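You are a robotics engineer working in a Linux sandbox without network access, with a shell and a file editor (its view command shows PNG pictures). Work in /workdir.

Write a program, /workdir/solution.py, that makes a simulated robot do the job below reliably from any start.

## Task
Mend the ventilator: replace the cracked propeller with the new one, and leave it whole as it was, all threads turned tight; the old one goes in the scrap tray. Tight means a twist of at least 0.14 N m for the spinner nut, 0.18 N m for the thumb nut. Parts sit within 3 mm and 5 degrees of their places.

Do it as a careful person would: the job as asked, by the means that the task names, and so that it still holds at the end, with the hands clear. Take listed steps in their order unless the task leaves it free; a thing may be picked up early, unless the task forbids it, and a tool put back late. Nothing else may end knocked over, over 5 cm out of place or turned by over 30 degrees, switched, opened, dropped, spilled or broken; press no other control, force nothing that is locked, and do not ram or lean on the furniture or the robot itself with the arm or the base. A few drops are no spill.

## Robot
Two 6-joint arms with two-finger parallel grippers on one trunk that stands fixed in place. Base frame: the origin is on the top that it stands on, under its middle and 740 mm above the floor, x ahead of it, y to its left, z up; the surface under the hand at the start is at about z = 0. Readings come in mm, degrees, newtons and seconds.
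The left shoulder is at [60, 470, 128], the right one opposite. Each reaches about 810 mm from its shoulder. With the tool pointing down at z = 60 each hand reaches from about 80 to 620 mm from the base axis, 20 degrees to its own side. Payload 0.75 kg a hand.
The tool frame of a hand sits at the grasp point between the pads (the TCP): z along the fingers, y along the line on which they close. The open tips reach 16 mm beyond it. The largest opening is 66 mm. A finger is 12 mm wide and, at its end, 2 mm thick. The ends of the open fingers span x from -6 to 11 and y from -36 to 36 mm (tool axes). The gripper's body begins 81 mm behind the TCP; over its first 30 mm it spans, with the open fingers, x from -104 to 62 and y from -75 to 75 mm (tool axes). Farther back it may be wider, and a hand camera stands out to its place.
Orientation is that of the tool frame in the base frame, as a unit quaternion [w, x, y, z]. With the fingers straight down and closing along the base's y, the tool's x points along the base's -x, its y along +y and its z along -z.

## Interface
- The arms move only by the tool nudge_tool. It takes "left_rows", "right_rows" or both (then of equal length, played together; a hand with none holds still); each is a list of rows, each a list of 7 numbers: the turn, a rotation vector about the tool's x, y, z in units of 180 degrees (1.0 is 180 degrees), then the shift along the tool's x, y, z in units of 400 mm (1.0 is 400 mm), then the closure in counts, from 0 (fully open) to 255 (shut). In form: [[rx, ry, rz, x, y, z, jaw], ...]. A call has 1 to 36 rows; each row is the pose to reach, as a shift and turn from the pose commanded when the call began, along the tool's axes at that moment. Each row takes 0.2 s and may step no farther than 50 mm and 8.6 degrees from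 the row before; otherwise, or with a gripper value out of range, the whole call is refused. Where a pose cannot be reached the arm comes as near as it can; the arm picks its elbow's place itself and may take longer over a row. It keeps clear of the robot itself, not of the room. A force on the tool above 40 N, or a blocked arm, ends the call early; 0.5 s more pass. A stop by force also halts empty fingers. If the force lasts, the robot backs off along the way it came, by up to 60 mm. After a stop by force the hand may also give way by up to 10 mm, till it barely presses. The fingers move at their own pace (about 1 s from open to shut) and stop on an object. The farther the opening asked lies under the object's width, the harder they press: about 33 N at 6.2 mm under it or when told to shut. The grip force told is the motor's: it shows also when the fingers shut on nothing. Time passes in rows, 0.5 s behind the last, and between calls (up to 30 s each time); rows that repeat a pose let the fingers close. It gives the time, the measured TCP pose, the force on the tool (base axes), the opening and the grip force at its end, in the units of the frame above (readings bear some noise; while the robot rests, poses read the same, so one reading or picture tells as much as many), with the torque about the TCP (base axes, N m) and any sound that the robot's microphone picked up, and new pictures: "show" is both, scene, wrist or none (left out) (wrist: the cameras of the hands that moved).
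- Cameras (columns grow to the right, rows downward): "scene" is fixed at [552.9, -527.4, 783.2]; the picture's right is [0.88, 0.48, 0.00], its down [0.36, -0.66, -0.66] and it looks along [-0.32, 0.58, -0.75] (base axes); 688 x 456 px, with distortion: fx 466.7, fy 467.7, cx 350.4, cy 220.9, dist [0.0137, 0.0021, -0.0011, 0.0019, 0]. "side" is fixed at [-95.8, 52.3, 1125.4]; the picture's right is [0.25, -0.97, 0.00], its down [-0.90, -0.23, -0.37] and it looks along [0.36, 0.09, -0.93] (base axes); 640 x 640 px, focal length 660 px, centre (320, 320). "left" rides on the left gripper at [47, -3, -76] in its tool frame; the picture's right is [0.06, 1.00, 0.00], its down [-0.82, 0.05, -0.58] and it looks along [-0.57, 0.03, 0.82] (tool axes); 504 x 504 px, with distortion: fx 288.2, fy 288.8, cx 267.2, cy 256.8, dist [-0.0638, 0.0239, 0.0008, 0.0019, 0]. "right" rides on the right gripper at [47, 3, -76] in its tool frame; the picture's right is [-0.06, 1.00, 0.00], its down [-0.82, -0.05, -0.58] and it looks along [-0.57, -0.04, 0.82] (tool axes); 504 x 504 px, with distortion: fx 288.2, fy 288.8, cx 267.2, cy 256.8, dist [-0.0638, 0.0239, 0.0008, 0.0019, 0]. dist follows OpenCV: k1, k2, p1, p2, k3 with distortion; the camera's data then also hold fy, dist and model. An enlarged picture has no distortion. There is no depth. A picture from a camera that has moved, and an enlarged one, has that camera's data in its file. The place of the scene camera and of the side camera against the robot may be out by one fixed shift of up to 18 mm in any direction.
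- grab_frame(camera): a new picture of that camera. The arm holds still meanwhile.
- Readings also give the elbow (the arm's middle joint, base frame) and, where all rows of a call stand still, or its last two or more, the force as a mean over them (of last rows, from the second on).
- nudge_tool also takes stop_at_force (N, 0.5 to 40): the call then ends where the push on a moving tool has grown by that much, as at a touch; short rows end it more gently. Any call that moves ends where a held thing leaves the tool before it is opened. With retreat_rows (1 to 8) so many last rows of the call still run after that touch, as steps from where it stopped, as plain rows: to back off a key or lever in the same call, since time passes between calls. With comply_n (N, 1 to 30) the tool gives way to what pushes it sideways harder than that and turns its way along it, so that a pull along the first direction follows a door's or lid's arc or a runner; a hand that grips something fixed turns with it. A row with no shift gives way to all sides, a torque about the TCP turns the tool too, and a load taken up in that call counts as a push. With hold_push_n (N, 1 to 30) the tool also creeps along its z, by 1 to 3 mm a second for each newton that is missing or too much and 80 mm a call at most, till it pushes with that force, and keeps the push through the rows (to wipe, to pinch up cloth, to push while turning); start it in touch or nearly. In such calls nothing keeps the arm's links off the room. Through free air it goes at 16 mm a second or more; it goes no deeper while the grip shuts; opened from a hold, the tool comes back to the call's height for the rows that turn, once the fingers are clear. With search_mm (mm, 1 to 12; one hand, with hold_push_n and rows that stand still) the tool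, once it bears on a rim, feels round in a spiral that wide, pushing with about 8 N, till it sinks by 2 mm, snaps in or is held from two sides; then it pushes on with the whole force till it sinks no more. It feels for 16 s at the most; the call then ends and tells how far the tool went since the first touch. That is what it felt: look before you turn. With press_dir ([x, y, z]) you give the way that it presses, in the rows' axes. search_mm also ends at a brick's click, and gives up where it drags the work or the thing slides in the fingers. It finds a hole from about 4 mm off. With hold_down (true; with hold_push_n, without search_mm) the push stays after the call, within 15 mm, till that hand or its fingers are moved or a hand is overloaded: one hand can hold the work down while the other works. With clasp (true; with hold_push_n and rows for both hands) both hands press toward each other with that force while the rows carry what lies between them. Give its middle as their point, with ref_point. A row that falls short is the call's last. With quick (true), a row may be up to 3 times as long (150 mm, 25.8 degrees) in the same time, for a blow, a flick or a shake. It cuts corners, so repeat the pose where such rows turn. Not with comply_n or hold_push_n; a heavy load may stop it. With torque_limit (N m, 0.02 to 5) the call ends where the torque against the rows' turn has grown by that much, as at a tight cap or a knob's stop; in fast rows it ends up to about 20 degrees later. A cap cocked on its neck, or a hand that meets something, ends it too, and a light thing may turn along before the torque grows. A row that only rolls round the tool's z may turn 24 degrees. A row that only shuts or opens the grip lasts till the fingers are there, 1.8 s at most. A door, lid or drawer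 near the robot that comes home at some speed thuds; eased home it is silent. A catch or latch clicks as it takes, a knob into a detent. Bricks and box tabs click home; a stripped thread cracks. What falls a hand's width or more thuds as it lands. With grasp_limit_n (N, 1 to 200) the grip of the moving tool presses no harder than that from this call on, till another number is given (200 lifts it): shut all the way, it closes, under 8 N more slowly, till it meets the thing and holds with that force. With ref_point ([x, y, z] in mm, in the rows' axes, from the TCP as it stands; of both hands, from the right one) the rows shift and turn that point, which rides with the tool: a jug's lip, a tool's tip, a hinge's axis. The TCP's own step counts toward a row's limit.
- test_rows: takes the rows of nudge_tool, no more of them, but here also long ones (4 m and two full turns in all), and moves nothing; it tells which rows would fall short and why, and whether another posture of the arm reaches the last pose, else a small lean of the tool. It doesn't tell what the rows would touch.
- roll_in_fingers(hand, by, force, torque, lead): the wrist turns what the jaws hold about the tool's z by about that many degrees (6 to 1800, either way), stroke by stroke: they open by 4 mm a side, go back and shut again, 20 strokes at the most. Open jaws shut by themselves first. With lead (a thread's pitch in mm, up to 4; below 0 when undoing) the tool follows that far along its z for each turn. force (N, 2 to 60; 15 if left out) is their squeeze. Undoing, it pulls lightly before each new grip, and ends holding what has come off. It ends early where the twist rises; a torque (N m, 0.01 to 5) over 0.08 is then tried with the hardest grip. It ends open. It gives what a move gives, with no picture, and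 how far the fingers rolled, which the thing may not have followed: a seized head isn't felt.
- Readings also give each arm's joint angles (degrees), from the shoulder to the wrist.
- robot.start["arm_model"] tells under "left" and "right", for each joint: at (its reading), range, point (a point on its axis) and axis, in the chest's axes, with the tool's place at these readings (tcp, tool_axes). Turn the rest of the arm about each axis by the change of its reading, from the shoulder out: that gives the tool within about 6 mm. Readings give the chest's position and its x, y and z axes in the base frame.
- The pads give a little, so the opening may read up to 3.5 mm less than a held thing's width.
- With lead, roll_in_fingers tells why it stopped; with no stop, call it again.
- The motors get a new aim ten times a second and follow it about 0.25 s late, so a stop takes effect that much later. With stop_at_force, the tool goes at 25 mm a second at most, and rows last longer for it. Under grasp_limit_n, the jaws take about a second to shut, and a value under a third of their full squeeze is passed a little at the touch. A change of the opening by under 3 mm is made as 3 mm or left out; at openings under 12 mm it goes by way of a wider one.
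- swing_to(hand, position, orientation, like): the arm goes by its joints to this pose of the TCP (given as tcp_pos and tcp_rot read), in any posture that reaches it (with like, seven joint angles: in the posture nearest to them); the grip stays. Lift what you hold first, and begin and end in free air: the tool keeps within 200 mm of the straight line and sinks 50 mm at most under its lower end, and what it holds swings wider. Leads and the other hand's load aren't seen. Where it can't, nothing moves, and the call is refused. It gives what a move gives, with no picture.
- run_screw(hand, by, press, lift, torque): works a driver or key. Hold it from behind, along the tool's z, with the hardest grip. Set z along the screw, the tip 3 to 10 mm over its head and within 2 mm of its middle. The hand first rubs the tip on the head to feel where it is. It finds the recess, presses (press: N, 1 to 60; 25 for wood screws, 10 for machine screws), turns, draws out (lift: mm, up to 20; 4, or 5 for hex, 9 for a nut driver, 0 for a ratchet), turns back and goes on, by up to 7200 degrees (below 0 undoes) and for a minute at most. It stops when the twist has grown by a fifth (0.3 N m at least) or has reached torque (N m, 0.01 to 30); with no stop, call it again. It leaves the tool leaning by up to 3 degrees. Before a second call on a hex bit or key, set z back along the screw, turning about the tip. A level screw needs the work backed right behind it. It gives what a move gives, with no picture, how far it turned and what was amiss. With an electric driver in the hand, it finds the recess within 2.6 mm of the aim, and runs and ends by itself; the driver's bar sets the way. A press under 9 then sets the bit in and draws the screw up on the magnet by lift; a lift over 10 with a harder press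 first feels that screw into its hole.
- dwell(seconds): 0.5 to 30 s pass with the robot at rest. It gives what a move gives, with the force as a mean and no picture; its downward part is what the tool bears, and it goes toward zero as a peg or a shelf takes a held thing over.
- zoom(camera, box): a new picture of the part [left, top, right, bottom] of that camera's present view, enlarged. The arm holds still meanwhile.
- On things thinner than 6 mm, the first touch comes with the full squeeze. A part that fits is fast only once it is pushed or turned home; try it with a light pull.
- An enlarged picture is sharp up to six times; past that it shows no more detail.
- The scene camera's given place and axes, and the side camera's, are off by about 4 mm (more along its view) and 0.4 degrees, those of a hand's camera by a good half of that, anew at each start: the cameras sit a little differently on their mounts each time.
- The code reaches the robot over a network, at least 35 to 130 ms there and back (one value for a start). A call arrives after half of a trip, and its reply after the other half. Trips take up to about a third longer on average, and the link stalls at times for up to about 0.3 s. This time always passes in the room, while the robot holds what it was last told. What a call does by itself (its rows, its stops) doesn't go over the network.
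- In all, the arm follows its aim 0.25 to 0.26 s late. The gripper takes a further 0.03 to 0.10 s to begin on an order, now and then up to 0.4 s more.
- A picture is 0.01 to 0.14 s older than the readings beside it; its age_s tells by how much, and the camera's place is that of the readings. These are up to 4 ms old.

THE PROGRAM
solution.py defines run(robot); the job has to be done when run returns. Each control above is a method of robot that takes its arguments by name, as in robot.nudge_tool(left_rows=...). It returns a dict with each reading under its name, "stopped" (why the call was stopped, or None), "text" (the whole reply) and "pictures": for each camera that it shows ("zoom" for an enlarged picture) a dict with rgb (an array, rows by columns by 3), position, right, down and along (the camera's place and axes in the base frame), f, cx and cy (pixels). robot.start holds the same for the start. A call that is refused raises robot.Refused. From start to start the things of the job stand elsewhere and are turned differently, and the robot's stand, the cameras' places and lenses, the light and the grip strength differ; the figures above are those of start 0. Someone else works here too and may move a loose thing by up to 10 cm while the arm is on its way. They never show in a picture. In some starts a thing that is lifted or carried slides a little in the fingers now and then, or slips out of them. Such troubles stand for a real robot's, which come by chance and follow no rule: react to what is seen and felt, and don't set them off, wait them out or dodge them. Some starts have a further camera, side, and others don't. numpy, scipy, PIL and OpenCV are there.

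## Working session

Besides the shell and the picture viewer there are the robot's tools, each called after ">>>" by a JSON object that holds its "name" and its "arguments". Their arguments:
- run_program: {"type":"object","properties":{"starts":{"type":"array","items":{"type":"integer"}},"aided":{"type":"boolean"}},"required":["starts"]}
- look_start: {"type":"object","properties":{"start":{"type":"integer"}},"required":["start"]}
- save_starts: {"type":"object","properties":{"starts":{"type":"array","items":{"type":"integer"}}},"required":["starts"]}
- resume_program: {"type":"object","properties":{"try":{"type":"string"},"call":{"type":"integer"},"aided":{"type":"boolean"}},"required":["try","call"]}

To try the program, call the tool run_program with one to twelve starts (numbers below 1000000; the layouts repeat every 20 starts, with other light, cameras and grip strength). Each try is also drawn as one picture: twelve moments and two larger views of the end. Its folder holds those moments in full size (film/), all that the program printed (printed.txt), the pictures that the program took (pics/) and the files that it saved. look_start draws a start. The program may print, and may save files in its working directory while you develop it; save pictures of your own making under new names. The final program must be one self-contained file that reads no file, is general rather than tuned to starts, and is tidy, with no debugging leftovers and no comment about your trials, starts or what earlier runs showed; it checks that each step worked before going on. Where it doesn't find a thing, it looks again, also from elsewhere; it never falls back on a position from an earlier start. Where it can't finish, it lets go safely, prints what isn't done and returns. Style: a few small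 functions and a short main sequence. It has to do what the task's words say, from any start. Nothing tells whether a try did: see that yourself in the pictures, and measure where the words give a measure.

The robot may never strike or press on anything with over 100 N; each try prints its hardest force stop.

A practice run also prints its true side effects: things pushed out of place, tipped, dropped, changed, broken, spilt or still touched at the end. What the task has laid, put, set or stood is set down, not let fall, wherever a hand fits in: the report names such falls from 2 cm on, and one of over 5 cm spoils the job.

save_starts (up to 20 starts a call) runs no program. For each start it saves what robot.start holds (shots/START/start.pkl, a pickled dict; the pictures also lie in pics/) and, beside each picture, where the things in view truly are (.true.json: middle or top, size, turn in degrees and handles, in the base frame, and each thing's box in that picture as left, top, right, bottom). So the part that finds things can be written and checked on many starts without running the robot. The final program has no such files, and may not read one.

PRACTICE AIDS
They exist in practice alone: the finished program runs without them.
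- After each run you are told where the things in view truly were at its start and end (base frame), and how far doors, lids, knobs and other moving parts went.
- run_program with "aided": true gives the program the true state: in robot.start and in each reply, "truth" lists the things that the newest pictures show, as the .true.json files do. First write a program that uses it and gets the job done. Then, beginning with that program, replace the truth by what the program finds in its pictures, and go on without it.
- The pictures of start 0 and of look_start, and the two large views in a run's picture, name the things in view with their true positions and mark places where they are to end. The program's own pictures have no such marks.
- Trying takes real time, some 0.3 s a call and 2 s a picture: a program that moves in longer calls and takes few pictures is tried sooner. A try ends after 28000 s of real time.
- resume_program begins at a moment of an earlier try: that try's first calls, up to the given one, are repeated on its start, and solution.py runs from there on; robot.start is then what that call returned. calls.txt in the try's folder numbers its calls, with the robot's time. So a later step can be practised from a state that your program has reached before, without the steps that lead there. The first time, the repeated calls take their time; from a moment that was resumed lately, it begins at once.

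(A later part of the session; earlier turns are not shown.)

>>> {"name": "run_program", "arguments": {"starts": [324,329,333,338,339,326,325,335,332,336,334,337], "aided": true}}

```text
start 324: the program ran to its end; ended at 831 s after 461 calls; force stops 0; side effects: none; picture: runs/070_start324/film.png
truly, at the start (base frame, mm): propeller middle [121.0, -186.0, 16.0], turned -105.0 degrees; louvre panel middle [207.0, 50.0, 105.0], turned -90.0 degrees; spinner nut middle [220.0, 50.0, 83.0], turned -90.0 degrees; thumb nut middle [113.0, 50.0, 100.0], turned -90.0 degrees; cracked propeller middle [221.0, 50.0, 54.0], turned -90.0 degrees; scrap tray top [320.0, -200.0, 4.0], turned -90.0 degrees; scrap tray middle [320.0, -200.0, 15.0], turned -90.0 degrees; fan leaflet middle [456.0, 418.0, 133.0], turned -106.0 degrees
truly, at the end (base frame, mm): propeller middle [221.0, 49.0, 54.0], turned -109.0 degrees; louvre panel middle [207.0, 49.0, 105.0], turned -90.0 degrees; spinner nut middle [220.0, 50.0, 83.0], turned -32.0 degrees; thumb nut middle [113.0, 50.0, 100.0], turned 73.0 degrees; cracked propeller middle [322.0, -200.0, 20.0], turned -117.0 degrees; scrap tray top [320.0, -200.0, 4.0], turned -90.0 degrees; scrap tray middle [320.0, -200.0, 15.0], turned -90.0 degrees; fan leaflet middle [456.0, 418.0, 133.0], turned -106.0 degrees
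DONE 830.6

start 329: the program ran to its end; ended at 745 s after 415 calls; force stops 0; side effects: none; picture: runs/070_start329/film.png
truly, at the start (base frame, mm): propeller middle [86.0, -179.0, 16.0], turned -112.0 degrees; louvre panel middle [207.0, 50.0, 105.0], turned -90.0 degrees; spinner nut middle [220.0, 50.0, 83.0], turned -90.0 degrees; thumb nut middle [113.0, 50.0, 100.0], turned -90.0 degrees; cracked propeller middle [221.0, 50.0, 54.0], turned -90.0 degrees; scrap tray top [320.0, -200.0, 4.0], turned -90.0 degrees; scrap tray middle [320.0, -200.0, 15.0], turned -90.0 degrees; fan leaflet middle [476.0, 256.0, 133.0], turned -91.0 degrees
truly, at the end (base frame, mm): propeller middle [221.0, 49.0, 54.0], turned -124.0 degrees; louvre panel middle [207.0, 50.0, 105.0], turned -90.0 degrees; spinner nut middle [220.0, 50.0, 83.0], turned -52.0 degrees; thumb nut middle [113.0, 50.0, 100.0], turned 120.0 degrees; cracked propeller middle [322.0, -201.0, 20.0], turned -117.0 degrees; scrap tray top [320.0, -200.0, 4.0], turned -90.0 degrees; scrap tray middle [320.0, -200.0, 15.0], turned -90.0 degrees; fan leaflet middle [476.0, 256.0, 133.0], turned -91.0 degrees
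DONE 744.7

start 333: the program ran to its end; ended at 798 s after 439 calls; force stops 0; side effects: none; picture: runs/070_start333/film.png
truly, at the start (base frame, mm): propeller middle [156.0, -215.0, 16.0], turned 114.0 degrees; louvre panel middle [307.0, 0.0, 105.0], turned -90.0 degrees; spinner nut middle [320.0, 0.0, 83.0], turned -90.0 degrees; thumb nut middle [213.0, 0.0, 100.0], turned -90.0 degrees; cracked propeller middle [321.0, 0.0, 54.0], turned -90.0 degrees; scrap tray top [420.0, -250.0, 4.0], turned -90.0 degrees; scrap tray middle [420.0, -250.0, 15.0], turned -90.0 degrees; fan leaflet middle [562.0, 349.0, 133.0], turned -93.0 degrees
truly, at the end (base frame, mm): propeller middle [319.0, 1.0, 54.0], turned 105.0 degrees; louvre panel middle [308.0, 0.0, 105.0], turned -90.0 degrees; spinner nut middle [320.0, 0.0, 83.0], turned -55.0 degrees; thumb nut middle [213.0, 0.0, 100.0], turned -95.0 degrees; cracked propeller middle [422.0, -250.0, 20.0], turned -115.0 degrees; scrap tray top [420.0, -250.0, 4.0], turned -90.0 degrees; scrap tray middle [420.0, -250.0, 15.0], turned -90.0 degrees; fan leaflet middle [562.0, 349.0, 133.0], turned -93.0 degrees
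DONE 798.2

start 338: the program ran to its end; ended at 799 s after 444 calls; force stops 0; side effects: none; picture: runs/070_start338/film.png
truly, at the start (base frame, mm): propeller middle [174.0, -264.0, 16.0], turned -163.0 degrees; louvre panel middle [307.0, 0.0, 105.0], turned -90.0 degrees; spinner nut middle [320.0, 0.0, 83.0], turned -90.0 degrees; thumb nut middle [213.0, 0.0, 100.0], turned -90.0 degrees; cracked propeller middle [321.0, 0.0, 54.0], turned -90.0 degrees; scrap tray top [420.0, -250.0, 4.0], turned -90.0 degrees; scrap tray middle [420.0, -250.0, 15.0], turned -90.0 degrees; fan leaflet middle [536.0, 371.0, 133.0], turned -72.0 degrees
truly, at the end (base frame, mm): propeller middle [320.0, -2.0, 54.0], turned -161.0 degrees; louvre panel middle [308.0, 1.0, 105.0], turned -90.0 degrees; spinner nut middle [320.0, 0.0, 83.0], turned -49.0 degrees; thumb nut middle [213.0, 0.0, 100.0], turned -96.0 degrees; cracked propeller middle [421.0, -250.0, 20.0], turned -119.0 degrees; scrap tray top [420.0, -250.0, 4.0], turned -90.0 degrees; scrap tray middle [420.0, -250.0, 15.0], turned -90.0 degrees; fan leaflet middle [536.0, 371.0, 133.0], turned -72.0 degrees
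DONE 798.8

start 339: the program ran to its end; ended at 763 s after 439 calls; force stops 0; side effects: none; picture: runs/070_start339/film.png
truly, at the start (base frame, mm): propeller middle [73.0, -250.0, 16.0], turned 146.0 degrees; louvre panel middle [257.0, 0.0, 105.0], turned -90.0 degrees; spinner nut middle [270.0, 0.0, 83.0], turned -90.0 degrees; thumb nut middle [163.0, 0.0, 100.0], turned -90.0 degrees; cracked propeller middle [271.0, 0.0, 54.0], turned -90.0 degrees; scrap tray top [370.0, -250.0, 4.0], turned -90.0 degrees; scrap tray middle [370.0, -250.0, 15.0], turned -90.0 degrees; fan leaflet middle [478.0, 345.0, 133.0], turned -78.0 degrees
truly, at the end (base frame, mm): propeller middle [269.0, 0.0, 54.0], turned 125.0 degrees; louvre panel middle [257.0, 0.0, 105.0], turned -90.0 degrees; spinner nut middle [270.0, 0.0, 83.0], turned -49.0 degrees; thumb nut middle [163.0, 0.0, 100.0], turned -94.0 degrees; cracked propeller middle [372.0, -250.0, 20.0], turned -120.0 degrees; scrap tray top [370.0, -250.0, 4.0], turned -90.0 degrees; scrap tray middle [370.0, -250.0, 15.0], turned -90.0 degrees; fan leaflet middle [478.0, 345.0, 133.0], turned -78.0 degrees
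DONE 763.1

start 326: the program ran to its end; ended at 1096 s after 619 calls; force stops 0; side effects: none; picture: runs/070_start326/film.png
truly, at the start (base frame, mm): propeller middle [125.0, -180.0, 16.0], turned -140.0 degrees; louvre panel middle [257.0, 100.0, 105.0], turned -90.0 degrees; spinner nut middle [270.0, 100.0, 83.0], turned -90.0 degrees; thumb nut middle [163.0, 100.0, 100.0], turned -90.0 degrees; cracked propeller middle [271.0, 100.0, 54.0], turned -90.0 degrees; scrap tray top [370.0, -150.0, 4.0], turned -90.0 degrees; scrap tray middle [370.0, -150.0, 15.0], turned -90.0 degrees; fan leaflet middle [439.0, 456.0, 133.0], turned -77.0 degrees
truly, at the end (base frame, mm): propeller middle [270.0, 98.0, 54.0], turned -147.0 degrees; louvre panel middle [257.0, 101.0, 105.0], turned -90.0 degrees; spinner nut middle [270.0, 100.0, 83.0], turned -53.0 degrees; thumb nut middle [163.0, 100.0, 100.0], turned 171.0 degrees; cracked propeller middle [372.0, -148.0, 20.0], turned -114.0 degrees; scrap tray top [370.0, -150.0, 4.0], turned -90.0 degrees; scrap tray middle [370.0, -150.0, 15.0], turned -90.0 degrees; fan leaflet middle [439.0, 456.0, 133.0], turned -77.0 degrees
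TROUBLE the thumb nut slipped out of the fingers
TROUBLE the thumb nut slipped out of the fingers
TROUBLE the thumb nut slipped out of the fingers
DONE 1095.6

start 325: the program ran to its end; ended at 776 s after 436 calls; force stops 0; side effects: none; picture: runs/070_start325/film.png
truly, at the start (base frame, mm): propeller middle [71.0, -181.0, 16.0], turned 35.0 degrees; louvre panel middle [257.0, 50.0, 105.0], turned -90.0 degrees; spinner nut middle [270.0, 50.0, 83.0], turned -90.0 degrees; thumb nut middle [163.0, 50.0, 100.0], turned -90.0 degrees; cracked propeller middle [271.0, 50.0, 54.0], turned -90.0 degrees; scrap tray top [370.0, -200.0, 4.0], turned -90.0 degrees; scrap tray middle [370.0, -200.0, 15.0], turned -90.0 degrees; fan leaflet middle [484.0, 399.0, 133.0], turned -104.0 degrees
truly, at the end (base frame, mm): propeller middle [270.0, 51.0, 54.0], turned 14.0 degrees; louvre panel middle [257.0, 51.0, 105.0], turned -90.0 degrees; spinner nut middle [270.0, 50.0, 83.0], turned -109.0 degrees; thumb nut middle [163.0, 50.0, 100.0], turned -93.0 degrees; cracked propeller middle [372.0, -200.0, 20.0], turned -117.0 degrees; scrap tray top [370.0, -200.0, 4.0], turned -90.0 degrees; scrap tray middle [370.0, -200.0, 15.0], turned -90.0 degrees; fan leaflet middle [484.0, 399.0, 133.0], turned -104.0 degrees
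DONE 775.7

start 335: the program ran to its end; ended at 782 s after 445 calls; force stops 0; side effects: none; picture: runs/070_start335/film.png
truly, at the start (base frame, mm): propeller middle [143.0, -168.0, 16.0], turned -25.0 degrees; louvre panel middle [257.0, 50.0, 105.0], turned -90.0 degrees; spinner nut middle [270.0, 50.0, 83.0], turned -90.0 degrees; thumb nut middle [163.0, 50.0, 100.0], turned -90.0 degrees; cracked propeller middle [271.0, 50.0, 54.0], turned -90.0 degrees; scrap tray top [370.0, -200.0, 4.0], turned -90.0 degrees; scrap tray middle [370.0, -200.0, 15.0], turned -90.0 degrees
truly, at the end (base frame, mm): propeller middle [271.0, 50.0, 54.0], turned -43.0 degrees; louvre panel middle [257.0, 50.0, 105.0], turned -90.0 degrees; spinner nut middle [270.0, 50.0, 83.0], turned -50.0 degrees; thumb nut middle [163.0, 50.0, 100.0], turned -94.0 degrees; cracked propeller middle [372.0, -202.0, 20.0], turned -117.0 degrees; scrap tray top [370.0, -200.0, 4.0], turned -90.0 degrees; scrap tray middle [370.0, -200.0, 15.0], turned -90.0 degrees; fan leaflet middle [520.0, 423.0, 133.0], turned -98.0 degrees
DONE 781.9

start 332: the program ran to its end; ended at 824 s after 454 calls; force stops 0; side effects: none; picture: runs/070_start332/film.png
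truly, at the start (base frame, mm): propeller middle [188.0, -45.0, 16.0], turned -70.0 degrees; louvre panel middle [407.0, 100.0, 105.0], turned -90.0 degrees; spinner nut middle [420.0, 100.0, 83.0], turned -90.0 degrees; thumb nut middle [313.0, 100.0, 100.0], turned -90.0 degrees; cracked propeller middle [421.0, 100.0, 54.0], turned -90.0 degrees; scrap tray top [520.0, -150.0, 4.0], turned -90.0 degrees; scrap tray middle [520.0, -150.0, 15.0], turned -90.0 degrees
truly, at the end (base frame, mm): propeller middle [421.0, 100.0, 54.0], turned -85.0 degrees; louvre panel middle [407.0, 100.0, 105.0], turned -90.0 degrees; spinner nut middle [420.0, 100.0, 83.0], turned -82.0 degrees; thumb nut middle [313.0, 100.0, 100.0], turned -170.0 degrees; cracked propeller middle [520.0, -147.0, 20.0], turned -111.0 degrees; scrap tray top [520.0, -150.0, 4.0], turned -90.0 degrees
TROUBLE the thumb nut slipped out of the fingers
DONE 823.9

start 336: the program ran to its end; ended at 781 s after 432 calls; force stops 0; side effects: none; picture: runs/070_start336/film.png
truly, at the start (base frame, mm): propeller middle [171.0, -41.0, 16.0], turned 64.0 degrees; louvre panel middle [407.0, 50.0, 105.0], turned -90.0 degrees; spinner nut middle [420.0, 50.0, 83.0], turned -90.0 degrees; thumb nut middle [313.0, 50.0, 100.0], turned -90.0 degrees; cracked propeller middle [421.0, 50.0, 54.0], turned -90.0 degrees; scrap tray top [520.0, -200.0, 4.0], turned -90.0 degrees; scrap tray middle [520.0, -200.0, 15.0], turned -90.0 degrees; fan leaflet middle [587.0, 439.0, 133.0], turned -76.0 degrees
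truly, at the end (base frame, mm): propeller middle [419.0, 51.0, 54.0], turned 45.0 degrees; louvre panel middle [407.0, 51.0, 105.0], turned -90.0 degrees; spinner nut middle [420.0, 50.0, 83.0], turned -85.0 degrees; thumb nut middle [313.0, 50.0, 100.0], turned -107.0 degrees; cracked propeller middle [522.0, -199.0, 20.0], turned -114.0 degrees; scrap tray top [520.0, -200.0, 4.0], turned -90.0 degrees; scrap tray middle [520.0, -200.0, 15.0], turned -90.0 degrees
DONE 780.5

start 334: the program ran to its end; ended at 829 s after 466 calls; force stops 0; side effects: none; picture: runs/070_start334/film.png
truly, at the start (base frame, mm): propeller middle [263.0, -133.0, 16.0], turned -94.0 degrees; louvre panel middle [357.0, 100.0, 105.0], turned -90.0 degrees; spinner nut middle [370.0, 100.0, 83.0], turned -90.0 degrees; thumb nut middle [263.0, 100.0, 100.0], turned -90.0 degrees; cracked propeller middle [371.0, 100.0, 54.0], turned -90.0 degrees; scrap tray top [470.0, -150.0, 4.0], turned -90.0 degrees; scrap tray middle [470.0, -150.0, 15.0], turned -90.0 degrees; fan leaflet middle [613.0, 349.0, 133.0], turned -82.0 degrees
truly, at the end (base frame, mm): propeller middle [372.0, 100.0, 54.0], turned -91.0 degrees; louvre panel middle [357.0, 100.0, 105.0], turned -90.0 degrees; spinner nut middle [370.0, 100.0, 83.0], turned 124.0 degrees; thumb nut middle [263.0, 100.0, 100.0], turned -94.0 degrees; cracked propeller middle [471.0, -150.0, 20.0], turned -112.0 degrees; scrap tray top [470.0, -150.0, 4.0], turned -90.0 degrees; scrap tray middle [470.0, -150.0, 15.0], turned -90.0 degrees
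DONE 828.7

start 337: the program ran to its end; ended at 737 s after 398 calls; force stops 8, the hardest at 56 N; side effects: kf louvre is still touched; picture: runs/070_start337/film.png
truly, at the start (base frame, mm): propeller middle [170.0, -67.0, 16.0], turned -140.0 degrees; louvre panel middle [357.0, 100.0, 105.0], turned -90.0 degrees; spinner nut middle [370.0, 100.0, 83.0], turned -90.0 degrees; thumb nut middle [263.0, 100.0, 100.0], turned -90.0 degrees; cracked propeller middle [371.0, 100.0, 54.0], turned -90.0 degrees; scrap tray top [470.0, -150.0, 4.0], turned -90.0 degrees; scrap tray middle [470.0, -150.0, 15.0], turned -90.0 degrees; fan leaflet middle [627.0, 336.0, 133.0], turned -80.0 degrees
truly, at the end (base frame, mm): propeller middle [170.0, -67.0, 16.0], turned -140.0 degrees; louvre panel middle [358.0, 101.0, 105.0], turned -90.0 degrees; spinner nut middle [370.0, 100.0, 83.0], turned -90.0 degrees; thumb nut middle [373.0, 279.0, 13.0], turned -80.0 degrees; cracked propeller middle [371.0, 100.0, 54.0], turned -90.0 degrees; scrap tray top [470.0, -150.0, 4.0], turned -90.0 degrees; fan leaflet middle [627.0, 336.0, 133.0], turned -80.0 degrees; scrap tray middle [470.0, -150.0, 15.0], turned -90.0 degrees
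TROUBLE the thumb nut slipped out of the fingers
TROUBLE the thumb nut slipped out of the fingers
TROUBLE the left arm was stopped in row 5 (left hand): the force on the tool passed its limit at 48 N (the readings are from after the stop); the commanded pose is now the measured one
TROUBLE the left arm was stopped in row 9 (left hand): the force on the tool passed its limit at 55 N (the readings are from after the stop); the commanded pose is now the measured one
TROUBLE the left arm was stopped in row 5 (left hand): the force on the tool passed its limit at 47 N (the readings are from after the stop); the commanded pose is now the measured one
TROUBLE the left arm was stopped in row 5 (left hand): the force on the tool passed its limit at 47 N (the readings are from after the stop); the commanded pose is now the measured one
TROUBLE the left arm was stopped in row 6 (left hand): the force on the tool passed its limit at 40 N (the readings are from after the stop); the commanded pose is now the measured one
TROUBLE the left arm was stopped in row 5 (left hand): the force on the tool passed its limit at 44 N (the readings are from after the stop); the commanded pose is now the measured one
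TROUBLE the left arm was stopped in row 5 (left hand): the force on the tool passed its limit at 56 N (the readings are from after the stop); the commanded pose is now the measured one
TROUBLE the left arm was stopped in row 5 (left hand): the force on the tool passed its limit at 42 N (the readings are from after the stop); the commanded pose is now the measured one
GAVE UP
```

```bash
cd /workdir; grep -A400 "STEP 0" runs/070_start337/dbg.txt | grep -v " roll \| trim \|CHECKP" | cut -c1-190 | sed -n 18,100p
```

```text
  TRUTH {'propeller': ([170.0, -67.0, 16.0], 0), 'louvre panel': ([358.0, 100.0, 105.0], 0), 'spinner nut': ([370.0, 100.0, 83.0], 0), 'thumb nut': ([280.0, 185.0, 103.0], 40), 'cracked prop
  l move t=156.5 c80 to [269.59 238.63 160.  ] miss [-1.69 -0.23 -1.11] rot [0.38 0.37 0.06] F [-0.9 -0.4 -0.9] w 45.6 
  l move t=162.8 c82 to [261.51 103.26 160.  ] miss [-0.09 -0.07 -0.92] rot [ 0.22  0.13 -0.12] F [ 0.8  0.1 -0.1] w 65.8 
  l move t=164.4 c83 to [261.51 103.26 146.  ] miss [-0.66  0.36  1.96] rot [-0.15 -0.09 -0.18] F [-2.3  4.2 -1.9] w 65.8 
   fit #16 THUMB_NUT NONE truth [280.0, 185.0] foot 84.0 tilt 40 yaw 29.0
   fit #16 THUMB_NUT NONE truth [280.0, 185.0] foot 84.0 tilt 40 yaw 29.0
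   fit #16 THUMB_NUT NONE truth [280.0, 185.0] foot 84.0 tilt 40 yaw 29.0
  l move t=166.2 c85 to [261.51 103.26 171.  ] miss [ 0.55 -0.94 -1.43] rot [0.31 0.18 0.19] F [-0.8  1.1 -0.8] w 65.8 
   fit #17 THUMB_NUT NONE truth [280.0, 185.0] foot 84.0 tilt 40 yaw 29.0
   fit #17 THUMB_NUT NONE truth [280.0, 185.0] foot 84.0 tilt 40 yaw 29.0
   fit #17 THUMB_NUT NONE truth [280.0, 185.0] foot 84.0 tilt 40 yaw 29.0
  INSPECT thumb nut None
  l move t=170.6 c88 to [249.88 259.5  200.  ] miss [-0.61  0.36  0.81] rot [-0.48 -0.25  0.12] F [ 0.5 -1.5  0.6] w 65.8 
   find #18 THUMB_NUT [271.08 186.37  95.18] rot [-15.39  43.61 -19.97] moved [-97.43  82.97   5.18] hits 96 0.98 truth [280.0, 185.0] foot 84.0 tilt 40 yaw 29.0
   find #18 THUMB_NUT NONE truth [280.0, 185.0] foot 84.0 tilt 40 yaw 29.0
  l move t=177.2 c90 to [214.28 224.87 200.81] miss [-1.35  2.2   0.38] rot [-0.15 -0.12 -0.11] F [-0.8  2.  -1.2] w 65.8 
   find #19 THUMB_NUT [271.6  185.76  95.18] rot [-15.47  43.58 -19.77] moved [ 0.52 -0.61  0.  ] hits 66 1.00 truth [280.0, 185.0] foot 84.0 tilt 40 yaw 29.0
  l move t=181.8 c92 to [271.6  185.76 181.  ] miss [ 1.14 -0.88 -0.78] rot [ 0.1  -0.04 -0.03] F [-1.   1.2 -1. ] w 65.8 
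   find #20 THUMB_NUT [271.11 185.97  95.18] rot [-27.32  38.74 -46.85] moved [-0.49  0.21  5.18] hits 95 1.00 truth [280.0, 185.0] foot 84.0 tilt 40 yaw 29.0
  l move t=185.0 c94 to [278.89 187.4  142.82] miss [ 0.68 -0.58  0.33] rot [-0.04 -0.12 -0.18] F [ 0.4 -0.9  0.5] w 65.8 
   find #21 THUMB_NUT [267.13 185.2  103.35] rot [-51.56  76.93 -40.84] moved [-3.98 -0.76  8.17] hits 54 0.89 truth [280.0, 185.0] foot 84.0 tilt 40 yaw 29.0
  l move t=187.8 c96 to [278.03 186.67 143.35] miss [-0.97  0.37 -0.24] rot [0.29 0.22 0.01] F [-0.5  0.6 -0.1] w 65.8 
   find #22 THUMB_NUT [267.02 184.83 103.35] rot [-74.71  60.05 -60.05] moved [-0.11 -0.37 -0.  ] hits 53 0.87 truth [280.0, 185.0] foot 84.0 tilt 40 yaw 29.0
  l move t=192.3 c99 to [277.76 187.2  113.35] miss [-0.06  0.28 -0.61] rot [0.09 0.2  0.04] F [ 0.9 -2.7  1.9] w 40.6 
  l close thumb nut w 26.3 g 32.7 held [11.35 -1.01  9.42]
  l move t=195.5 c101 to [278.16 187.36 142.73] miss [ 0.41 -0.45 -2.75] rot [0.38 0.1  0.06] F [-1.2  1.1 -2.9] w 26.3 
  HOLD #23 thumb nut moved [  6.55   0.91 -16.87] tilt 90.0 at [273.97 185.34 113.74] truth [280.0, 184.0] foot 112.0 tilt 40
  l move t=197.6 c103 to [278.57 186.91 160.  ] miss [-0.01 -0.23 -1.62] rot [ 0.23  0.19 -0.02] F [ 3.1 -4.1  0.7] w 26.3 
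  l move t=202.8 c105 to [365.33 309.36 160.  ] miss [-2.06  0.11  0.68] rot [-0.37  0.07 -0.17] F [-3.7  1.7 -3.2] w 26.3 
  l move t=205.1 c106 to [365.33 309.36  64.6 ] miss [1.87 0.32 1.17] rot [-0.04 -0.03  0.06] F [-0.2  0.7 -0.7] w 26.3 
  l move t=207.4 c107 to [365.33 309.36  36.6 ] miss [-0.67 -0.25 -0.24] rot [-0.03  0.17 -0.08] F [0.9 0.2 2.4] w 26.3 PRESS
  l move t=211.3 c110 to [363.77 308.04  71.45] miss [ 1.74 -1.94  0.16] rot [-0.2   0.04 -0.02] F [ 4.2 -2.6 -0.1] w 40.3 
  l move t=215.1 c112 to [365.38 306.21 160.  ] miss [-0.56 -0.11  0.48] rot [ 0.03 -0.05  0.15] F [ 2.3 -2.6  0.7] w 66.1 
  l move t=218.9 c114 to [342.52 324.35 200.  ] miss [-1.56  1.45 -0.34] rot [-0.16 -0.02  0.05] F [ 1.  -0.8 -0.1] w 66.1 
   find #24 THUMB_NUT NONE truth [331.0, 304.0] foot 0.0 tilt 180 yaw -16.0
   find #24 THUMB_NUT [328.58 308.48  20.  ] rot [ 139.88 -113.29    0.  ] moved [-40.61  -2.14  20.  ] hits 85 0.87 truth [331.0, 304.0] foot 0.0 tilt 180 yaw -16.0
  l move t=225.4 c116 to [305.96 290.81 199.66] miss [-0.27  1.39 -0.6 ] rot [ 0.18 -0.23  0.15] F [ 0.4 -0.4  0.2] w 66.1 
   find #25 THUMB_NUT [329.18 307.93  20.  ] rot [113.29 139.88   0.  ] moved [ 0.6  -0.54 -0.  ] hits 90 0.93 truth [331.0, 304.0] foot 0.0 tilt 180 yaw -16.0
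  l move t=229.1 c118 to [329.18 307.93 160.  ] miss [-0.06 -0.79 -0.49] rot [-0.07 -0.11 -0.08] F [ 1.6 -0.7 -0.1] w 66.1 
  l move t=231.1 c119 to [329.18 307.93  91.  ] miss [ 0.02  0.21 -0.12] rot [-0.08  0.02 -0.21] F [-0.6  0.2 -0.7] w 66.1 
   find #26 THUMB_NUT [328.32 307.09  20.  ] rot [ 139.88 -113.29   -0.  ] moved [-0.86 -0.84 20.  ] hits 78 0.84 truth [331.0, 304.0] foot 0.0 tilt 180 yaw -16.0
  l move t=234.3 c121 to [329.2  308.14 160.  ] miss [ 0.53 -0.88  1.01] rot [0.05 0.17 0.12] F [ 1.1  0.8 -0.7] w 66.1 
  l move t=239.9 c123 to [308.77 302.91 160.  ] miss [ 0.8  -0.87  1.39] rot [-0.24 -0.04  0.15] F [ 0.3 -0.1  1.1] w 66.1 
  l move t=242.3 c124 to [308.77 302.91  43.64] miss [ 1.1  -0.24  1.75] rot [-0.11  0.57  0.06] F [ 0.   0.2 -0.6] w 66.1 
   find #27 THUMB_NUT [328.98 305.53  20.  ] rot [113.29 139.88   0.  ] moved [ 0.66 -1.56  0.  ] hits 94 1.00 truth [331.0, 304.0] foot 0.0 tilt 180 yaw -16.0
  l move t=246.8 c127 to [324.09 304.49  17.66] miss [ 0.39  0.58 -1.4 ] rot [0.2  1.14 0.58] F [ 1.7 -2.2 -0.5] w 40.9 
  l close thumb nut w 25.8 g 33.0 held [ 5.26 -0.28 -1.73]
  l move t=253.5 c132 to [325.34 304.44  45.96] miss [-0.78  0.39 -0.23] rot [-0.11  0.74 -0.12] F [ 0.2 -1.  -0.9] w 25.8 
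  HOLD #28 thumb nut moved [ 0.28 -0.35  0.11] tilt 0.7 at [328.53 305.57  49.82] truth [331.0, 304.0] foot 30.0 tilt 179
  l move t=255.5 c134 to [324.56 304.83  60.  ] miss [0.   0.06 0.21] rot [-0.22  0.59  0.02] F [ 1.  -0.5 -1.4] w 25.8 
  l move t=261.5 c136 to [351.93 306.92  60.  ] miss [-1.05  0.6  -0.12] rot [0.3  1.5  0.43] F [ 0.1 -0.2 -1.4] w 25.8 
  l move t=263.4 c137 to [351.93 306.92  45.68] miss [-0.31  0.51 -0.18] rot [0.33 1.7  0.46] F [-0.3  0.3 -1.1] w 25.8 
  l move t=265.8 c138 to [351.93 306.92  17.68] miss [ 0.18 -1.42  2.39] rot [0.39 1.19 0.48] F [0.6 1.  7.7] w 25.5 PRESS
  l move t=269.6 c141 to [351.65 306.04  54.93] miss [-0.11 -0.53  0.57] rot [0.16 1.37 0.48] F [ 0.6  1.3 -0.4] w 40.3 
  l move t=273.3 c143 to [351.73 305.4  160.  ] miss [-0.72  0.35 -1.13] rot [-0.04  0.72  0.03] F [-0.4  1.3 -0.6] w 66.1 
  l move t=277.1 c144 to [321.1  319.51 200.  ] miss [ 0.2  -0.32 -0.35] rot [-0.1  -0.02 -0.23] F [ 0.5 -0.8  0.7] w 66.1 
   find #29 THUMB_NUT NONE truth [355.0, 309.0] foot -4.0 tilt 90 yaw 105.0
   find #29 THUMB_NUT [345.18 307.26  13.35] rot [-80.56  47.64 -47.64] moved [-1.91  2.72 13.35] hits 45 0.69 truth [355.0, 309.0] foot -4.0 tilt 90 yaw 105.0
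  l move t=284.1 c146 to [345.18 307.26 160.  ] miss [ 0.62  0.19 -0.55] rot [ 0.09  0.21 -0.01] F [-1.4  0.9 -0.7] w 66.1 
  l move t=286.1 c147 to [345.18 307.26  91.  ] miss [ 0.89 -0.34  1.58] rot [-0.17 -0.08 -0.06] F [ 0.4 -0.5 -0.5] w 66.1 
   find #30 THUMB_NUT [342.21 308.48  13.35] rot [-56.66  72.25 -34.23] moved [-2.97  1.22 13.35] hits 61 1.00 truth [355.0, 309.0] foot -4.0 tilt 90 yaw 105.0
  l move t=289.1 c149 to [346.07 306.91 160.  ] miss [ 1.03 -0.17 -1.66] rot [ 0.17  0.12 -0.05] F [ 4.2 -2.9  1.6] w 66.1 
  l move t=293.0 c151 to [352.78 311.55 160.  ] miss [-0.27  0.77  0.34] rot [ 0.08 -0.09 -0.1 ] F [-1.3  1.7 -1. ] w 66.1 
  l move t=295.4 c152 to [352.78 311.55  53.35] miss [-1.16  0.63 -0.35] rot [-0.14 -0.13  0.07] F [ 1.  -0.6 -0.2] w 66.1 
   find #31 THUMB_NUT [342.85 308.13  13.35] rot [-75.95  57.68 -57.68] moved [ 0.64 -0.34  0.  ] hits 61 1.00 truth [355.0, 309.0] foot -4.0 tilt 90 yaw 105.0
  l move t=300.2 c155 to [353.45 311.09  23.35] miss [ 0.67 -0.49  0.02] rot [ 0.05  0.06 -0.08] F [-1.5  0.8 -0.5] w 40.9 
  l close thumb nut w 26.3 g 33.4 held [-10.58  -0.29  10.07]
  l move t=305.7 c159 to [353.14 310.74  53.39] miss [-0.9  -0.71 -0.63] rot [-0.01  0.28  0.14] F [-2.3  1.5 -2.7] w 26.3 
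  HOLD #32 thumb nut moved [ 0.01 -0.43 -0.57] tilt 89.7 at [341.93 306.97  42.2 ] truth [354.0, 308.0] foot 25.0 tilt 90
  l move t=308.4 c161 to [352.24 310.03 160.  ] miss [ 1.13 -0.2  -0.05] rot [0.11 0.22 0.09] F [ 4.  -2.2  1.5] w 26.3 
   >> heard: thud
   >> stopped in row 7 (left hand): the held thing left the tool; the commanded pose is now the measured one
TROUBLE the thumb nut slipped out of the fingers
  TRUTH {'propeller': ([170.0, -67.0, 16.0], 0), 'louvre panel': ([358.0, 100.0, 105.0], 0), 'spinner nut': ([370.0, 100.0, 83.0], 0), 'thumb nut': ([404.0, 326.0, 13.0], 90), 'cracked prope
  l move t=314.7 c166 to [353.26 310.02 160.  ] miss [-0.49 -0.04  1.64] rot [-0.07 -0.42  0.04] F [ 0.7 -1.2  0.1] w 45.6 
  l move t=319.4 c168 to [261.51 103.26 160.  ] miss [-1.18  0.71 -1.6 ] rot [ 0.43 -0.22  0.14] F [ 0.4 -2.9  0.7] w 65.8 
  l move t=321.0 c169 to [261.51 103.26 146.  ] miss [-0.04  0.54  0.1 ] rot [ 0.21 -0.35  0.24] F [-0.9  3.4 -1.1] w 65.8 
   fit #34 THUMB_NUT NONE truth [404.0, 326.0] foot -6.0 tilt 90 yaw 23.0
   fit #34 THUMB_NUT NONE truth [404.0, 326.0] foot -6.0 tilt 90 yaw 23.0
   fit #34 THUMB_NUT NONE truth [404.0, 326.0] foot -6.0 tilt 90 yaw 23.0
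  l move t=322.9 c171 to [261.51 103.26 171.  ] miss [ 1.14 -0.02 -1.82] rot [ 0.15 -0.02 -0.13] F [ 0.4 -0.2 -0.6] w 65.8 
   fit #35 THUMB_NUT NONE truth [404.0, 326.0] foot -6.0 tilt 90 yaw 23.0
   fit #35 THUMB_NUT NONE truth [404.0, 326.0] foot -6.0 tilt 90 yaw 23.0
```

View /workdir/runs/070_start337/film.png

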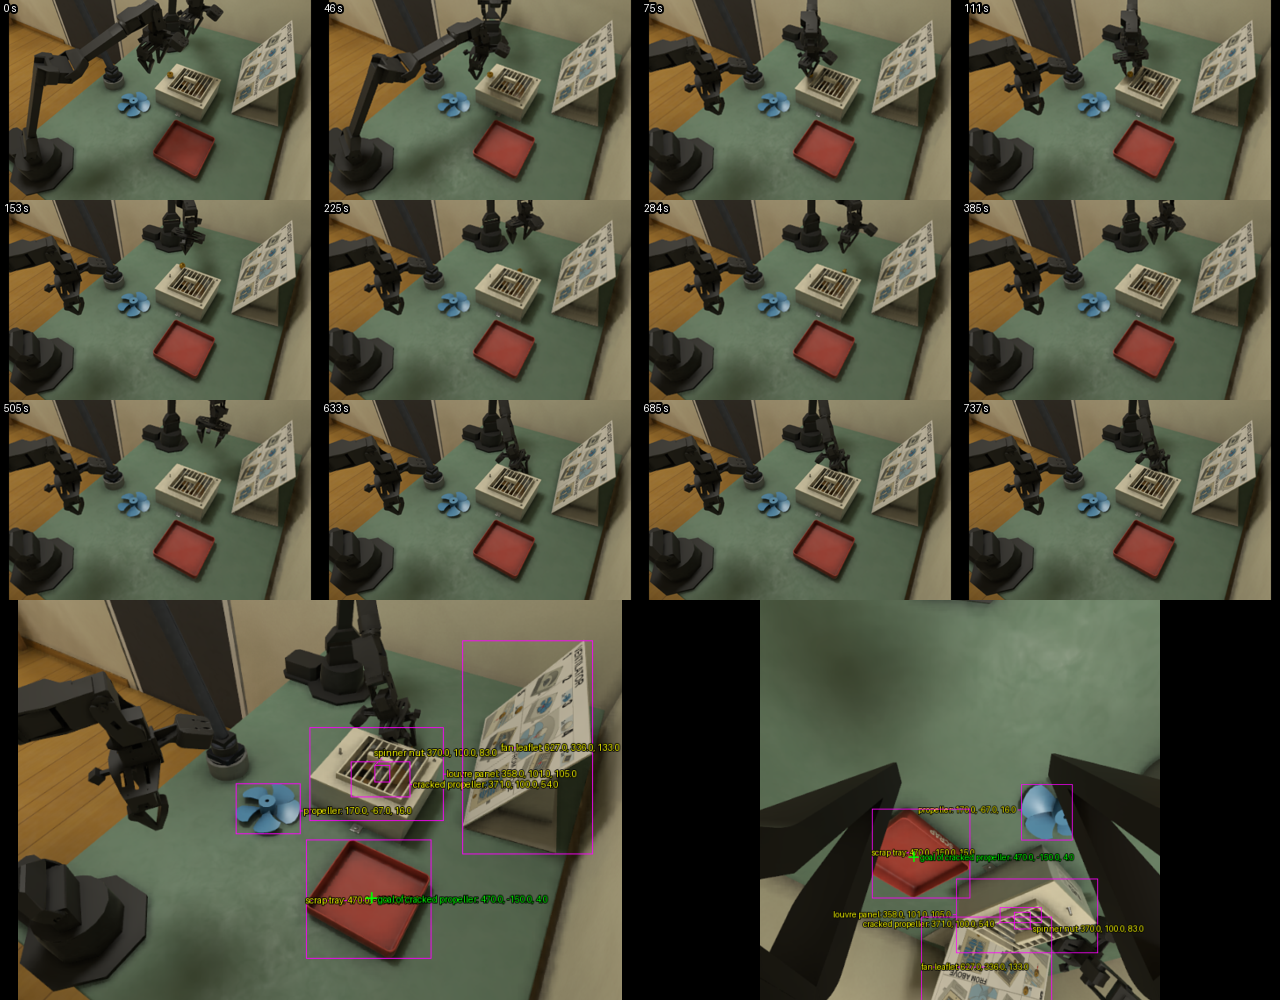

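```bash
cd /workdir; grep -A700 "STEP 0" runs/070_start337/dbg.txt | grep -v " roll \| trim \|CHECKP\|NONE\|to \[[^]]* 160.  \]\| 200.  \]" | cut -c1-185 | sed -e 's/miss.*F \[/F [/' -e 's/ moved \[[^]]*\]//' | awk '/c17[2-9]|c18/{f=1} f' | head -120 | cut -c1-150
```

```text
  l move t=331.9 c176 to [300.57 284.37 200.53] F [ 1.9 -1.6  0.8] w 65.8 
   find #37 THUMB_NUT [410.24 323.65  13.35] rot [-85.12 -34.5   34.5 ] hits 50 0.58 truth [404.0, 326.0] foot -6.0 tilt 90 yaw 23.0
  l move t=339.2 c180 to [389.53 323.62  88.27] F [-0.6  0.8 -0.7] w 65.8 
   find #38 THUMB_NUT [405.47 318.99  13.35] rot [-92.57   5.29  41.71] hits 54 0.90 truth [404.0, 326.0] foot -6.0 tilt 90 yaw 23.0
  l move t=347.0 c184 to [391.59 324.96  51.99] F [ 1.6 -1.2 -0.6] w 65.8 
   find #39 THUMB_NUT [405.65 318.76  13.35] rot [-88.62 -18.43  18.43] hits 56 0.97 truth [404.0, 326.0] foot -6.0 tilt 90 yaw 23.0
  l move t=351.4 c187 to [398.89 327.81  23.01] F [ 1.6 -0.9  0.4] w 40.6 
  l close thumb nut w 19.6 g 33.4 held [-0.05 11.22 10.04]
  l move t=355.9 c190 to [398.9  328.05  53.09] F [ 3.  -0.5 -0.7] w 19.6 
  HOLD #40 thumb nut tilt 89.7 at [405.56 320.12  42.25] truth [403.0, 328.0] foot 22.0 tilt 90
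  l move t=365.7 c194 to [359.97 305.75  47.16] F [-1.6  0.6 -0.9] w 19.6 
  l move t=368.1 c195 to [359.97 305.75  19.16] F [-3.7  5.7 16.7] w 19.6 PRESS
  l move t=372.2 c198 to [365.89 304.55  64.58] F [ 2.8 -2.4 -0.2] w 40.6 
   find #41 THUMB_NUT [378.85 288.68  13.35] rot [-56.26 -86.5   86.5 ] hits 42 0.65 truth [373.0, 279.0] foot -6.0 tilt 90 yaw -79.0
  l move t=384.8 c203 to [313.17 287.41 200.48] F [-1.2  0.5 -2. ] w 65.8 
   find #42 THUMB_NUT [373.72 292.9   13.35] rot [  -1.96 -104.17   89.24] hits 49 0.72 truth [373.0, 279.0] foot -6.0 tilt 90 yaw -79.0
  l move t=392.0 c206 to [373.72 292.9   91.  ] F [-0.6  0.4 -1. ] w 65.8 
   find #43 THUMB_NUT [379.68 283.96  13.35] rot [-111.02  -38.83  115.56] hits 73 0.91 truth [373.0, 279.0] foot -6.0 tilt 90 yaw -79.0
  l move t=402.4 c210 to [349.03 279.35  47.99] F [-0.9  1.4 -2. ] w 65.8 
   find #44 THUMB_NUT [380.29 281.02  13.35] rot [-66.93 -72.82  72.82] hits 37 0.62 truth [373.0, 279.0] foot -6.0 tilt 90 yaw -79.0
  l move t=406.9 c213 to [364.39 279.35  22.01] F [-6.1  3.2 11.7] w 40.6 
  l move t=408.7 c214 to [364.39 279.35  22.01] F [-7.9  2.9 20.2] w 40.6 
  l move t=410.5 c215 to [364.39 279.35  22.01] F [-6.3  1.6 19.9] w 40.6 
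  l move t=412.3 c216 to [364.39 279.35  22.01] F [-9.7  5.9 28.9] w 40.6 
   >> stopped in row 5 (left hand): the force on the tool passed its limit at 48 N (the readings are from after the stop); the commanded pose is now t
TROUBLE the left arm was stopped in row 5 (left hand): the force on the tool passed its limit at 48 N (the readings are from after the stop); the comm
  TRUTH {'propeller': ([170.0, -67.0, 16.0], 0), 'louvre panel': ([358.0, 99.0, 105.0], 0), 'spinner nut': ([370.0, 100.0, 83.0], 0), 'thumb nut': ([3
   >> left hand out of reach, approached as far as the arm can: row 1 (row 1: the arm can't take that pose from this posture; short by 0.0 mm and 4.0 
  l move t=418.3 c221 to [366.88 274.35  81.24] F [-1.2 -0.4  2.6] w 45.6 
   >> ANCHOR aim-q [ 0.16  0.19 -0.94  0.11  0.36 -0.42] sag [-0.45  1.8   0.64  0.14  0.35 -1.35]
   >> stopped in row 9 (left hand): the force on the tool passed its limit at 55 N (the readings are from after the stop); the commanded pose is now t
TROUBLE the left arm was stopped in row 9 (left hand): the force on the tool passed its limit at 55 N (the readings are from after the stop); the comm
  TRUTH {'propeller': ([170.0, -67.0, 16.0], 0), 'louvre panel': ([357.0, 99.0, 105.0], 0), 'spinner nut': ([370.0, 100.0, 83.0], 0), 'thumb nut': ([3
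  l move t=438.9 c234 to [261.51 103.26 146.  ] F [-2.4  2.6 -1.8] w 66.1 
  l move t=440.8 c236 to [261.51 103.26 171.  ] F [ 1.3 -3.   3.3] w 66.1 
  INSPECT thumb nut None
   find #49 THUMB_NUT [462.38  47.08 103.35] rot [-46.18  77.25   1.37] hits 42 0.66 truth [373.0, 279.0] foot -6.0 tilt 90 yaw -79.0
   find #49 THUMB_NUT [379.62 287.5   13.35] rot [-33.12 -90.31  61.65] hits 43 0.63 truth [373.0, 279.0] foot -6.0 tilt 90 yaw -79.0
  l move t=454.5 c242 to [379.62 287.5   91.  ] F [-2.1  0.2 -2.5] w 66.1 
   find #50 THUMB_NUT [380.05 283.43  13.35] rot [-65.77 -74.5   74.5 ] hits 52 0.85 truth [373.0, 279.0] foot -6.0 tilt 90 yaw -79.0
  l move t=465.0 c246 to [349.29 279.59  47.99] F [-0.2  2.3 -2.1] w 66.1 
   find #51 THUMB_NUT [381.21 282.63  13.35] rot [-63.6  -77.46  77.46] hits 33 0.58 truth [373.0, 279.0] foot -6.0 tilt 90 yaw -79.0
  l move t=469.3 c249 to [365.46 279.87  22.01] F [-5.   2.9  9.2] w 40.9 
  l move t=471.1 c250 to [365.46 279.87  22.01] F [-10.1   6.8  15.6] w 40.9 
  l move t=472.9 c251 to [365.46 279.87  22.01] F [-11.1   3.8  22.1] w 40.9 
  l move t=474.8 c252 to [365.46 279.87  22.01] F [-11.    1.   29.1] w 40.9 
   >> stopped in row 5 (left hand): the force on the tool passed its limit at 47 N (the readings are from after the stop); the commanded pose is now t
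TROUBLE the left arm was stopped in row 5 (left hand): the force on the tool passed its limit at 47 N (the readings are from after the stop); the comm
  TRUTH {'propeller': ([170.0, -67.0, 16.0], 0), 'louvre panel': ([358.0, 99.0, 105.0], 0), 'spinner nut': ([370.0, 100.0, 83.0], 0), 'thumb nut': ([3
   >> left hand out of reach, approached as far as the arm can: row 1 (row 1: the arm can't take that pose from this posture; short by 0.0 mm and 4.0 
  l move t=480.9 c257 to [367.49 274.38  81.09] F [-0.5 -0.8  3.3] w 45.9 
   >> ANCHOR aim-q [ 0.12  0.09 -0.84 -0.35  0.26 -0.01] sag [-0.96  1.72  0.43  0.56  1.47 -2.7 ]
  l move t=492.4 c263 to [261.51 103.26 146.  ] F [ 1.1 -1.1 -0.5] w 66.1 
  l move t=494.3 c265 to [261.51 103.26 171.  ] F [ 1.9 -3.   2.4] w 66.1 
  INSPECT thumb nut None
   find #55 THUMB_NUT [480.16  59.13 103.35] rot [ 44.61 -78.16  -0.45] hits 44 0.67 truth [373.0, 279.0] foot -6.0 tilt 90 yaw -78.0
   find #55 THUMB_NUT [382.33 285.64  13.35] rot [-63.31 -77.86  77.86] hits 43 0.63 truth [373.0, 279.0] foot -6.0 tilt 90 yaw -78.0
  l move t=508.9 c272 to [382.33 285.64  91.  ] F [-1.9  1.4 -2.7] w 66.1 
   find #56 THUMB_NUT [379.65 283.58  13.35] rot [-63.16 -78.05  78.05] hits 59 1.00 truth [373.0, 279.0] foot -6.0 tilt 90 yaw -78.0
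  l move t=520.8 c277 to [349.33 277.11  47.99] F [ 1.8 -0.2 -2. ] w 66.1 
   find #57 THUMB_NUT [381.33 282.85  13.35] rot [-63.56 -77.52  77.52] hits 33 0.59 truth [373.0, 279.0] foot -6.0 tilt 90 yaw -78.0
  l move t=525.3 c280 to [365.66 279.65  22.01] F [-7.5  3.7 11.5] w 40.9 
  l move t=527.1 c281 to [365.66 279.65  22.01] F [-10.1   4.6  18.3] w 40.9 
  l move t=529.0 c282 to [365.66 279.65  22.01] F [-12.1   3.9  23.3] w 40.9 
   >> stopped in row 5 (left hand): the force on the tool passed its limit at 47 N (the readings are from after the stop); the commanded pose is now t
TROUBLE the left arm was stopped in row 5 (left hand): the force on the tool passed its limit at 47 N (the readings are from after the stop); the comm
  TRUTH {'propeller': ([170.0, -67.0, 16.0], 0), 'louvre panel': ([358.0, 101.0, 105.0], 0), 'spinner nut': ([370.0, 100.0, 83.0], 0), 'thumb nut': ([
  l move t=535.5 c287 to [366.51 272.94  80.86] F [-0.3  0.1  0.5] w 45.9 
  l move t=546.0 c292 to [261.51 103.26 146.  ] F [ 0.9 -2.   0.8] w 66.1 
  l move t=548.0 c294 to [261.51 103.26 171.  ] F [-2.2  1.7 -1.6] w 66.1 
  INSPECT thumb nut None
   find #61 THUMB_NUT [470.8   67.35  95.18] rot [ 36.44 -28.29 -14.79] hits 30 0.64 truth [373.0, 279.0] foot -6.0 tilt 90 yaw -78.0
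   find #61 THUMB_NUT [382.84 286.25  13.35] rot [-63.52 -77.57  77.57] hits 45 0.63 truth [373.0, 279.0] foot -6.0 tilt 90 yaw -78.0
  l move t=561.2 c301 to [382.84 286.25  91.  ] F [ 2.1 -1.8 -1. ] w 66.1 
   find #62 THUMB_NUT [379.56 284.    13.35] rot [-63.04 -78.22  78.22] hits 63 1.00 truth [373.0, 279.0] foot -6.0 tilt 90 yaw -78.0
  l move t=572.9 c306 to [349.27 277.41  47.99] F [ 1.1 -2.9 -0.6] w 66.1 
   find #63 THUMB_NUT [379.39 284.14  13.35] rot [-60.68 -81.25  81.25] hits 34 0.57 truth [373.0, 279.0] foot -6.0 tilt 90 yaw -78.0
  l move t=577.1 c309 to [363.96 279.95  22.01] F [-7.8  5.  11.8] w 40.9 
  l move t=578.9 c310 to [363.96 279.95  22.01] F [-11.2   6.6  18.9] w 40.9 
  l move t=580.7 c311 to [363.96 279.95  22.01] F [-11.8   4.9  20.8] w 40.9 
   >> stopped in row 6 (left hand): the force on the tool passed its limit at 40 N (the readings are from after the stop); the commanded pose is now t
TROUBLE the left arm was stopped in row 6 (left hand): the force on the tool passed its limit at 40 N (the readings are from after the stop); the comm
  TRUTH {'propeller': ([170.0, -67.0, 16.0], 0), 'louvre panel': ([358.0, 101.0, 105.0], 0), 'spinner nut': ([370.0, 100.0, 83.0], 0), 'thumb nut': ([
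  l move t=587.1 c316 to [366.55 274.79  82.09] F [ 0.8 -0.2  0.4] w 45.9 
  l move t=597.3 c321 to [261.51 103.26 146.  ] F [-0.5 -0.4  0.9] w 66.1 
  l move t=599.3 c323 to [261.51 103.26 171.  ] F [ 0.4 -2.4  0.8] w 66.1 
  INSPECT thumb nut None
   find #67 THUMB_NUT [378.97 287.86  13.35] rot [-57.4 -85.2  85.2] hits 45 0.65 truth [373.0, 279.0] foot -6.0 tilt 90 yaw -78.0
  l move t=613.3 c329 to [378.97 287.86  91.  ] F [-1.   0.4 -0.6] w 66.1 
   find #68 THUMB_NUT [379.9  283.01  13.35] rot [-65.77 -74.49  74.49] hits 50 0.86 truth [373.0, 279.0] foot -6.0 tilt 90 yaw -78.0
  l move t=623.7 c333 to [349.14 279.17  47.99] F [-0.9  1.7 -0.8] w 66.1 
   find #69 THUMB_NUT [380.08 281.27  13.35] rot [-66.49 -73.46  73.46] hits 38 0.63 truth [373.0, 279.0] foot -6.0 tilt 90 yaw -78.0
  l move t=628.1 c336 to [364.18 279.56  22.01] F [-7.4  5.8 10.9] w 40.9 
  l move t=629.9 c337 to [364.18 279.56  22.01] F [-5.1 -1.2 16.5] w 40.9 
  l move t=631.7 c338 to [364.18 279.56  22.01] F [-7.9  2.  22.4] w 40.9 
   >> stopped in row 5 (left hand): the force on the tool passed its limit at 44 N (the readings are from after the stop); the commanded pose is now t
TROUBLE the left arm was stopped in row 5 (left hand): the force on the tool passed its limit at 44 N (the readings are from after the stop); the comm
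  TRUTH {'propeller': ([170.0, -67.0, 16.0], 0), 'louvre panel': ([358.0, 101.0, 105.0], 0), 'spinner nut': ([370.0, 100.0, 83.0], 0), 'thumb nut': ([
  l move t=638.2 c343 to [366.65 272.73  81.15] F [ 1.2 -0.5  2.2] w 45.9 
  l move t=648.7 c348 to [261.51 103.26 146.  ] F [-1.6  2.2 -1.2] w 66.1 
  l move t=650.6 c350 to [261.51 103.26 171.  ] F [ 2.2 -3.4  3.1] w 66.1 
  INSPECT thumb nut None
   find #73 THUMB_NUT [468.94  63.33  95.18] rot [ 38.74 -24.83  -5.03] hits 32 0.65 truth [373.0, 279.0] foot -6.0 tilt 90 yaw -80.0
   find #73 THUMB_NUT [379.42 287.3   13.35] rot [-58.29 -84.15  84.15] hits 42 0.65 truth [373.0, 279.0] foot -6.0 tilt 90 yaw -80.0
  l move t=663.9 c357 to [379.42 287.3   91.  ] F [ 0.3 -0.4 -1.2] w 66.1 
   find #74 THUMB_NUT [379.74 282.94  13.35] rot [-63.63 -77.43  77.43] hits 62 0.98 truth [373.0, 279.0] foot -6.0 tilt 90 yaw -80.0
  l move t=675.6 c362 to [349.33 276.93  47.99] F [0.2 0.3 0.5] w 66.1 
   find #75 THUMB_NUT [379.82 282.94  13.35] rot [-61.72 -79.93  79.93] hits 37 0.61 truth [373.0, 279.0] foot -6.0 tilt 90 yaw -80.0
  l move t=679.7 c365 to [364.27 279.19  22.01] F [-6.3  1.4 12. ] w 40.9 
  l move t=681.5 c366 to [364.27 279.19  22.01] F [-10.7   3.   18.6] w 40.9 
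  l move t=683.3 c367 to [364.27 279.19  22.01] F [-13.3   6.2  25.6] w 40.9 
   >> stopped in row 5 (left hand): the force on the tool passed its limit at 56 N (the readings are from after the stop); the commanded pose is now t
TROUBLE the left arm was stopped in row 5 (left hand): the force on the tool passed its limit at 56 N (the readings are from after the stop); the comm
  TRUTH {'propeller': ([170.0, -67.0, 16.0], 0), 'louvre panel': ([358.0, 101.0, 105.0], 0), 'spinner nut': ([370.0, 100.0, 83.0], 0), 'thumb nut': ([
  l move t=689.7 c372 to [366.43 273.    81.84] F [ 0.9 -1.2  1.9] w 45.9 
  l move t=700.0 c377 to [261.51 103.26 146.  ] F [-1.7  1.5 -0.7] w 66.1 
  l move t=702.0 c379 to [261.51 103.26 171.  ] F [ 1.9 -3.   2. ] w 66.1 
  INSPECT thumb nut None
   find #79 THUMB_NUT [379.77 287.1   13.35] rot [-58.67 -83.69  83.69] hits 43 0.61 truth [373.0, 279.0] foot -6.0 tilt 90 yaw -80.0
  l move t=715.7 c386 to [379.77 287.1   91.  ] F [ 0.3  0.4 -0.9] w 66.1 
```

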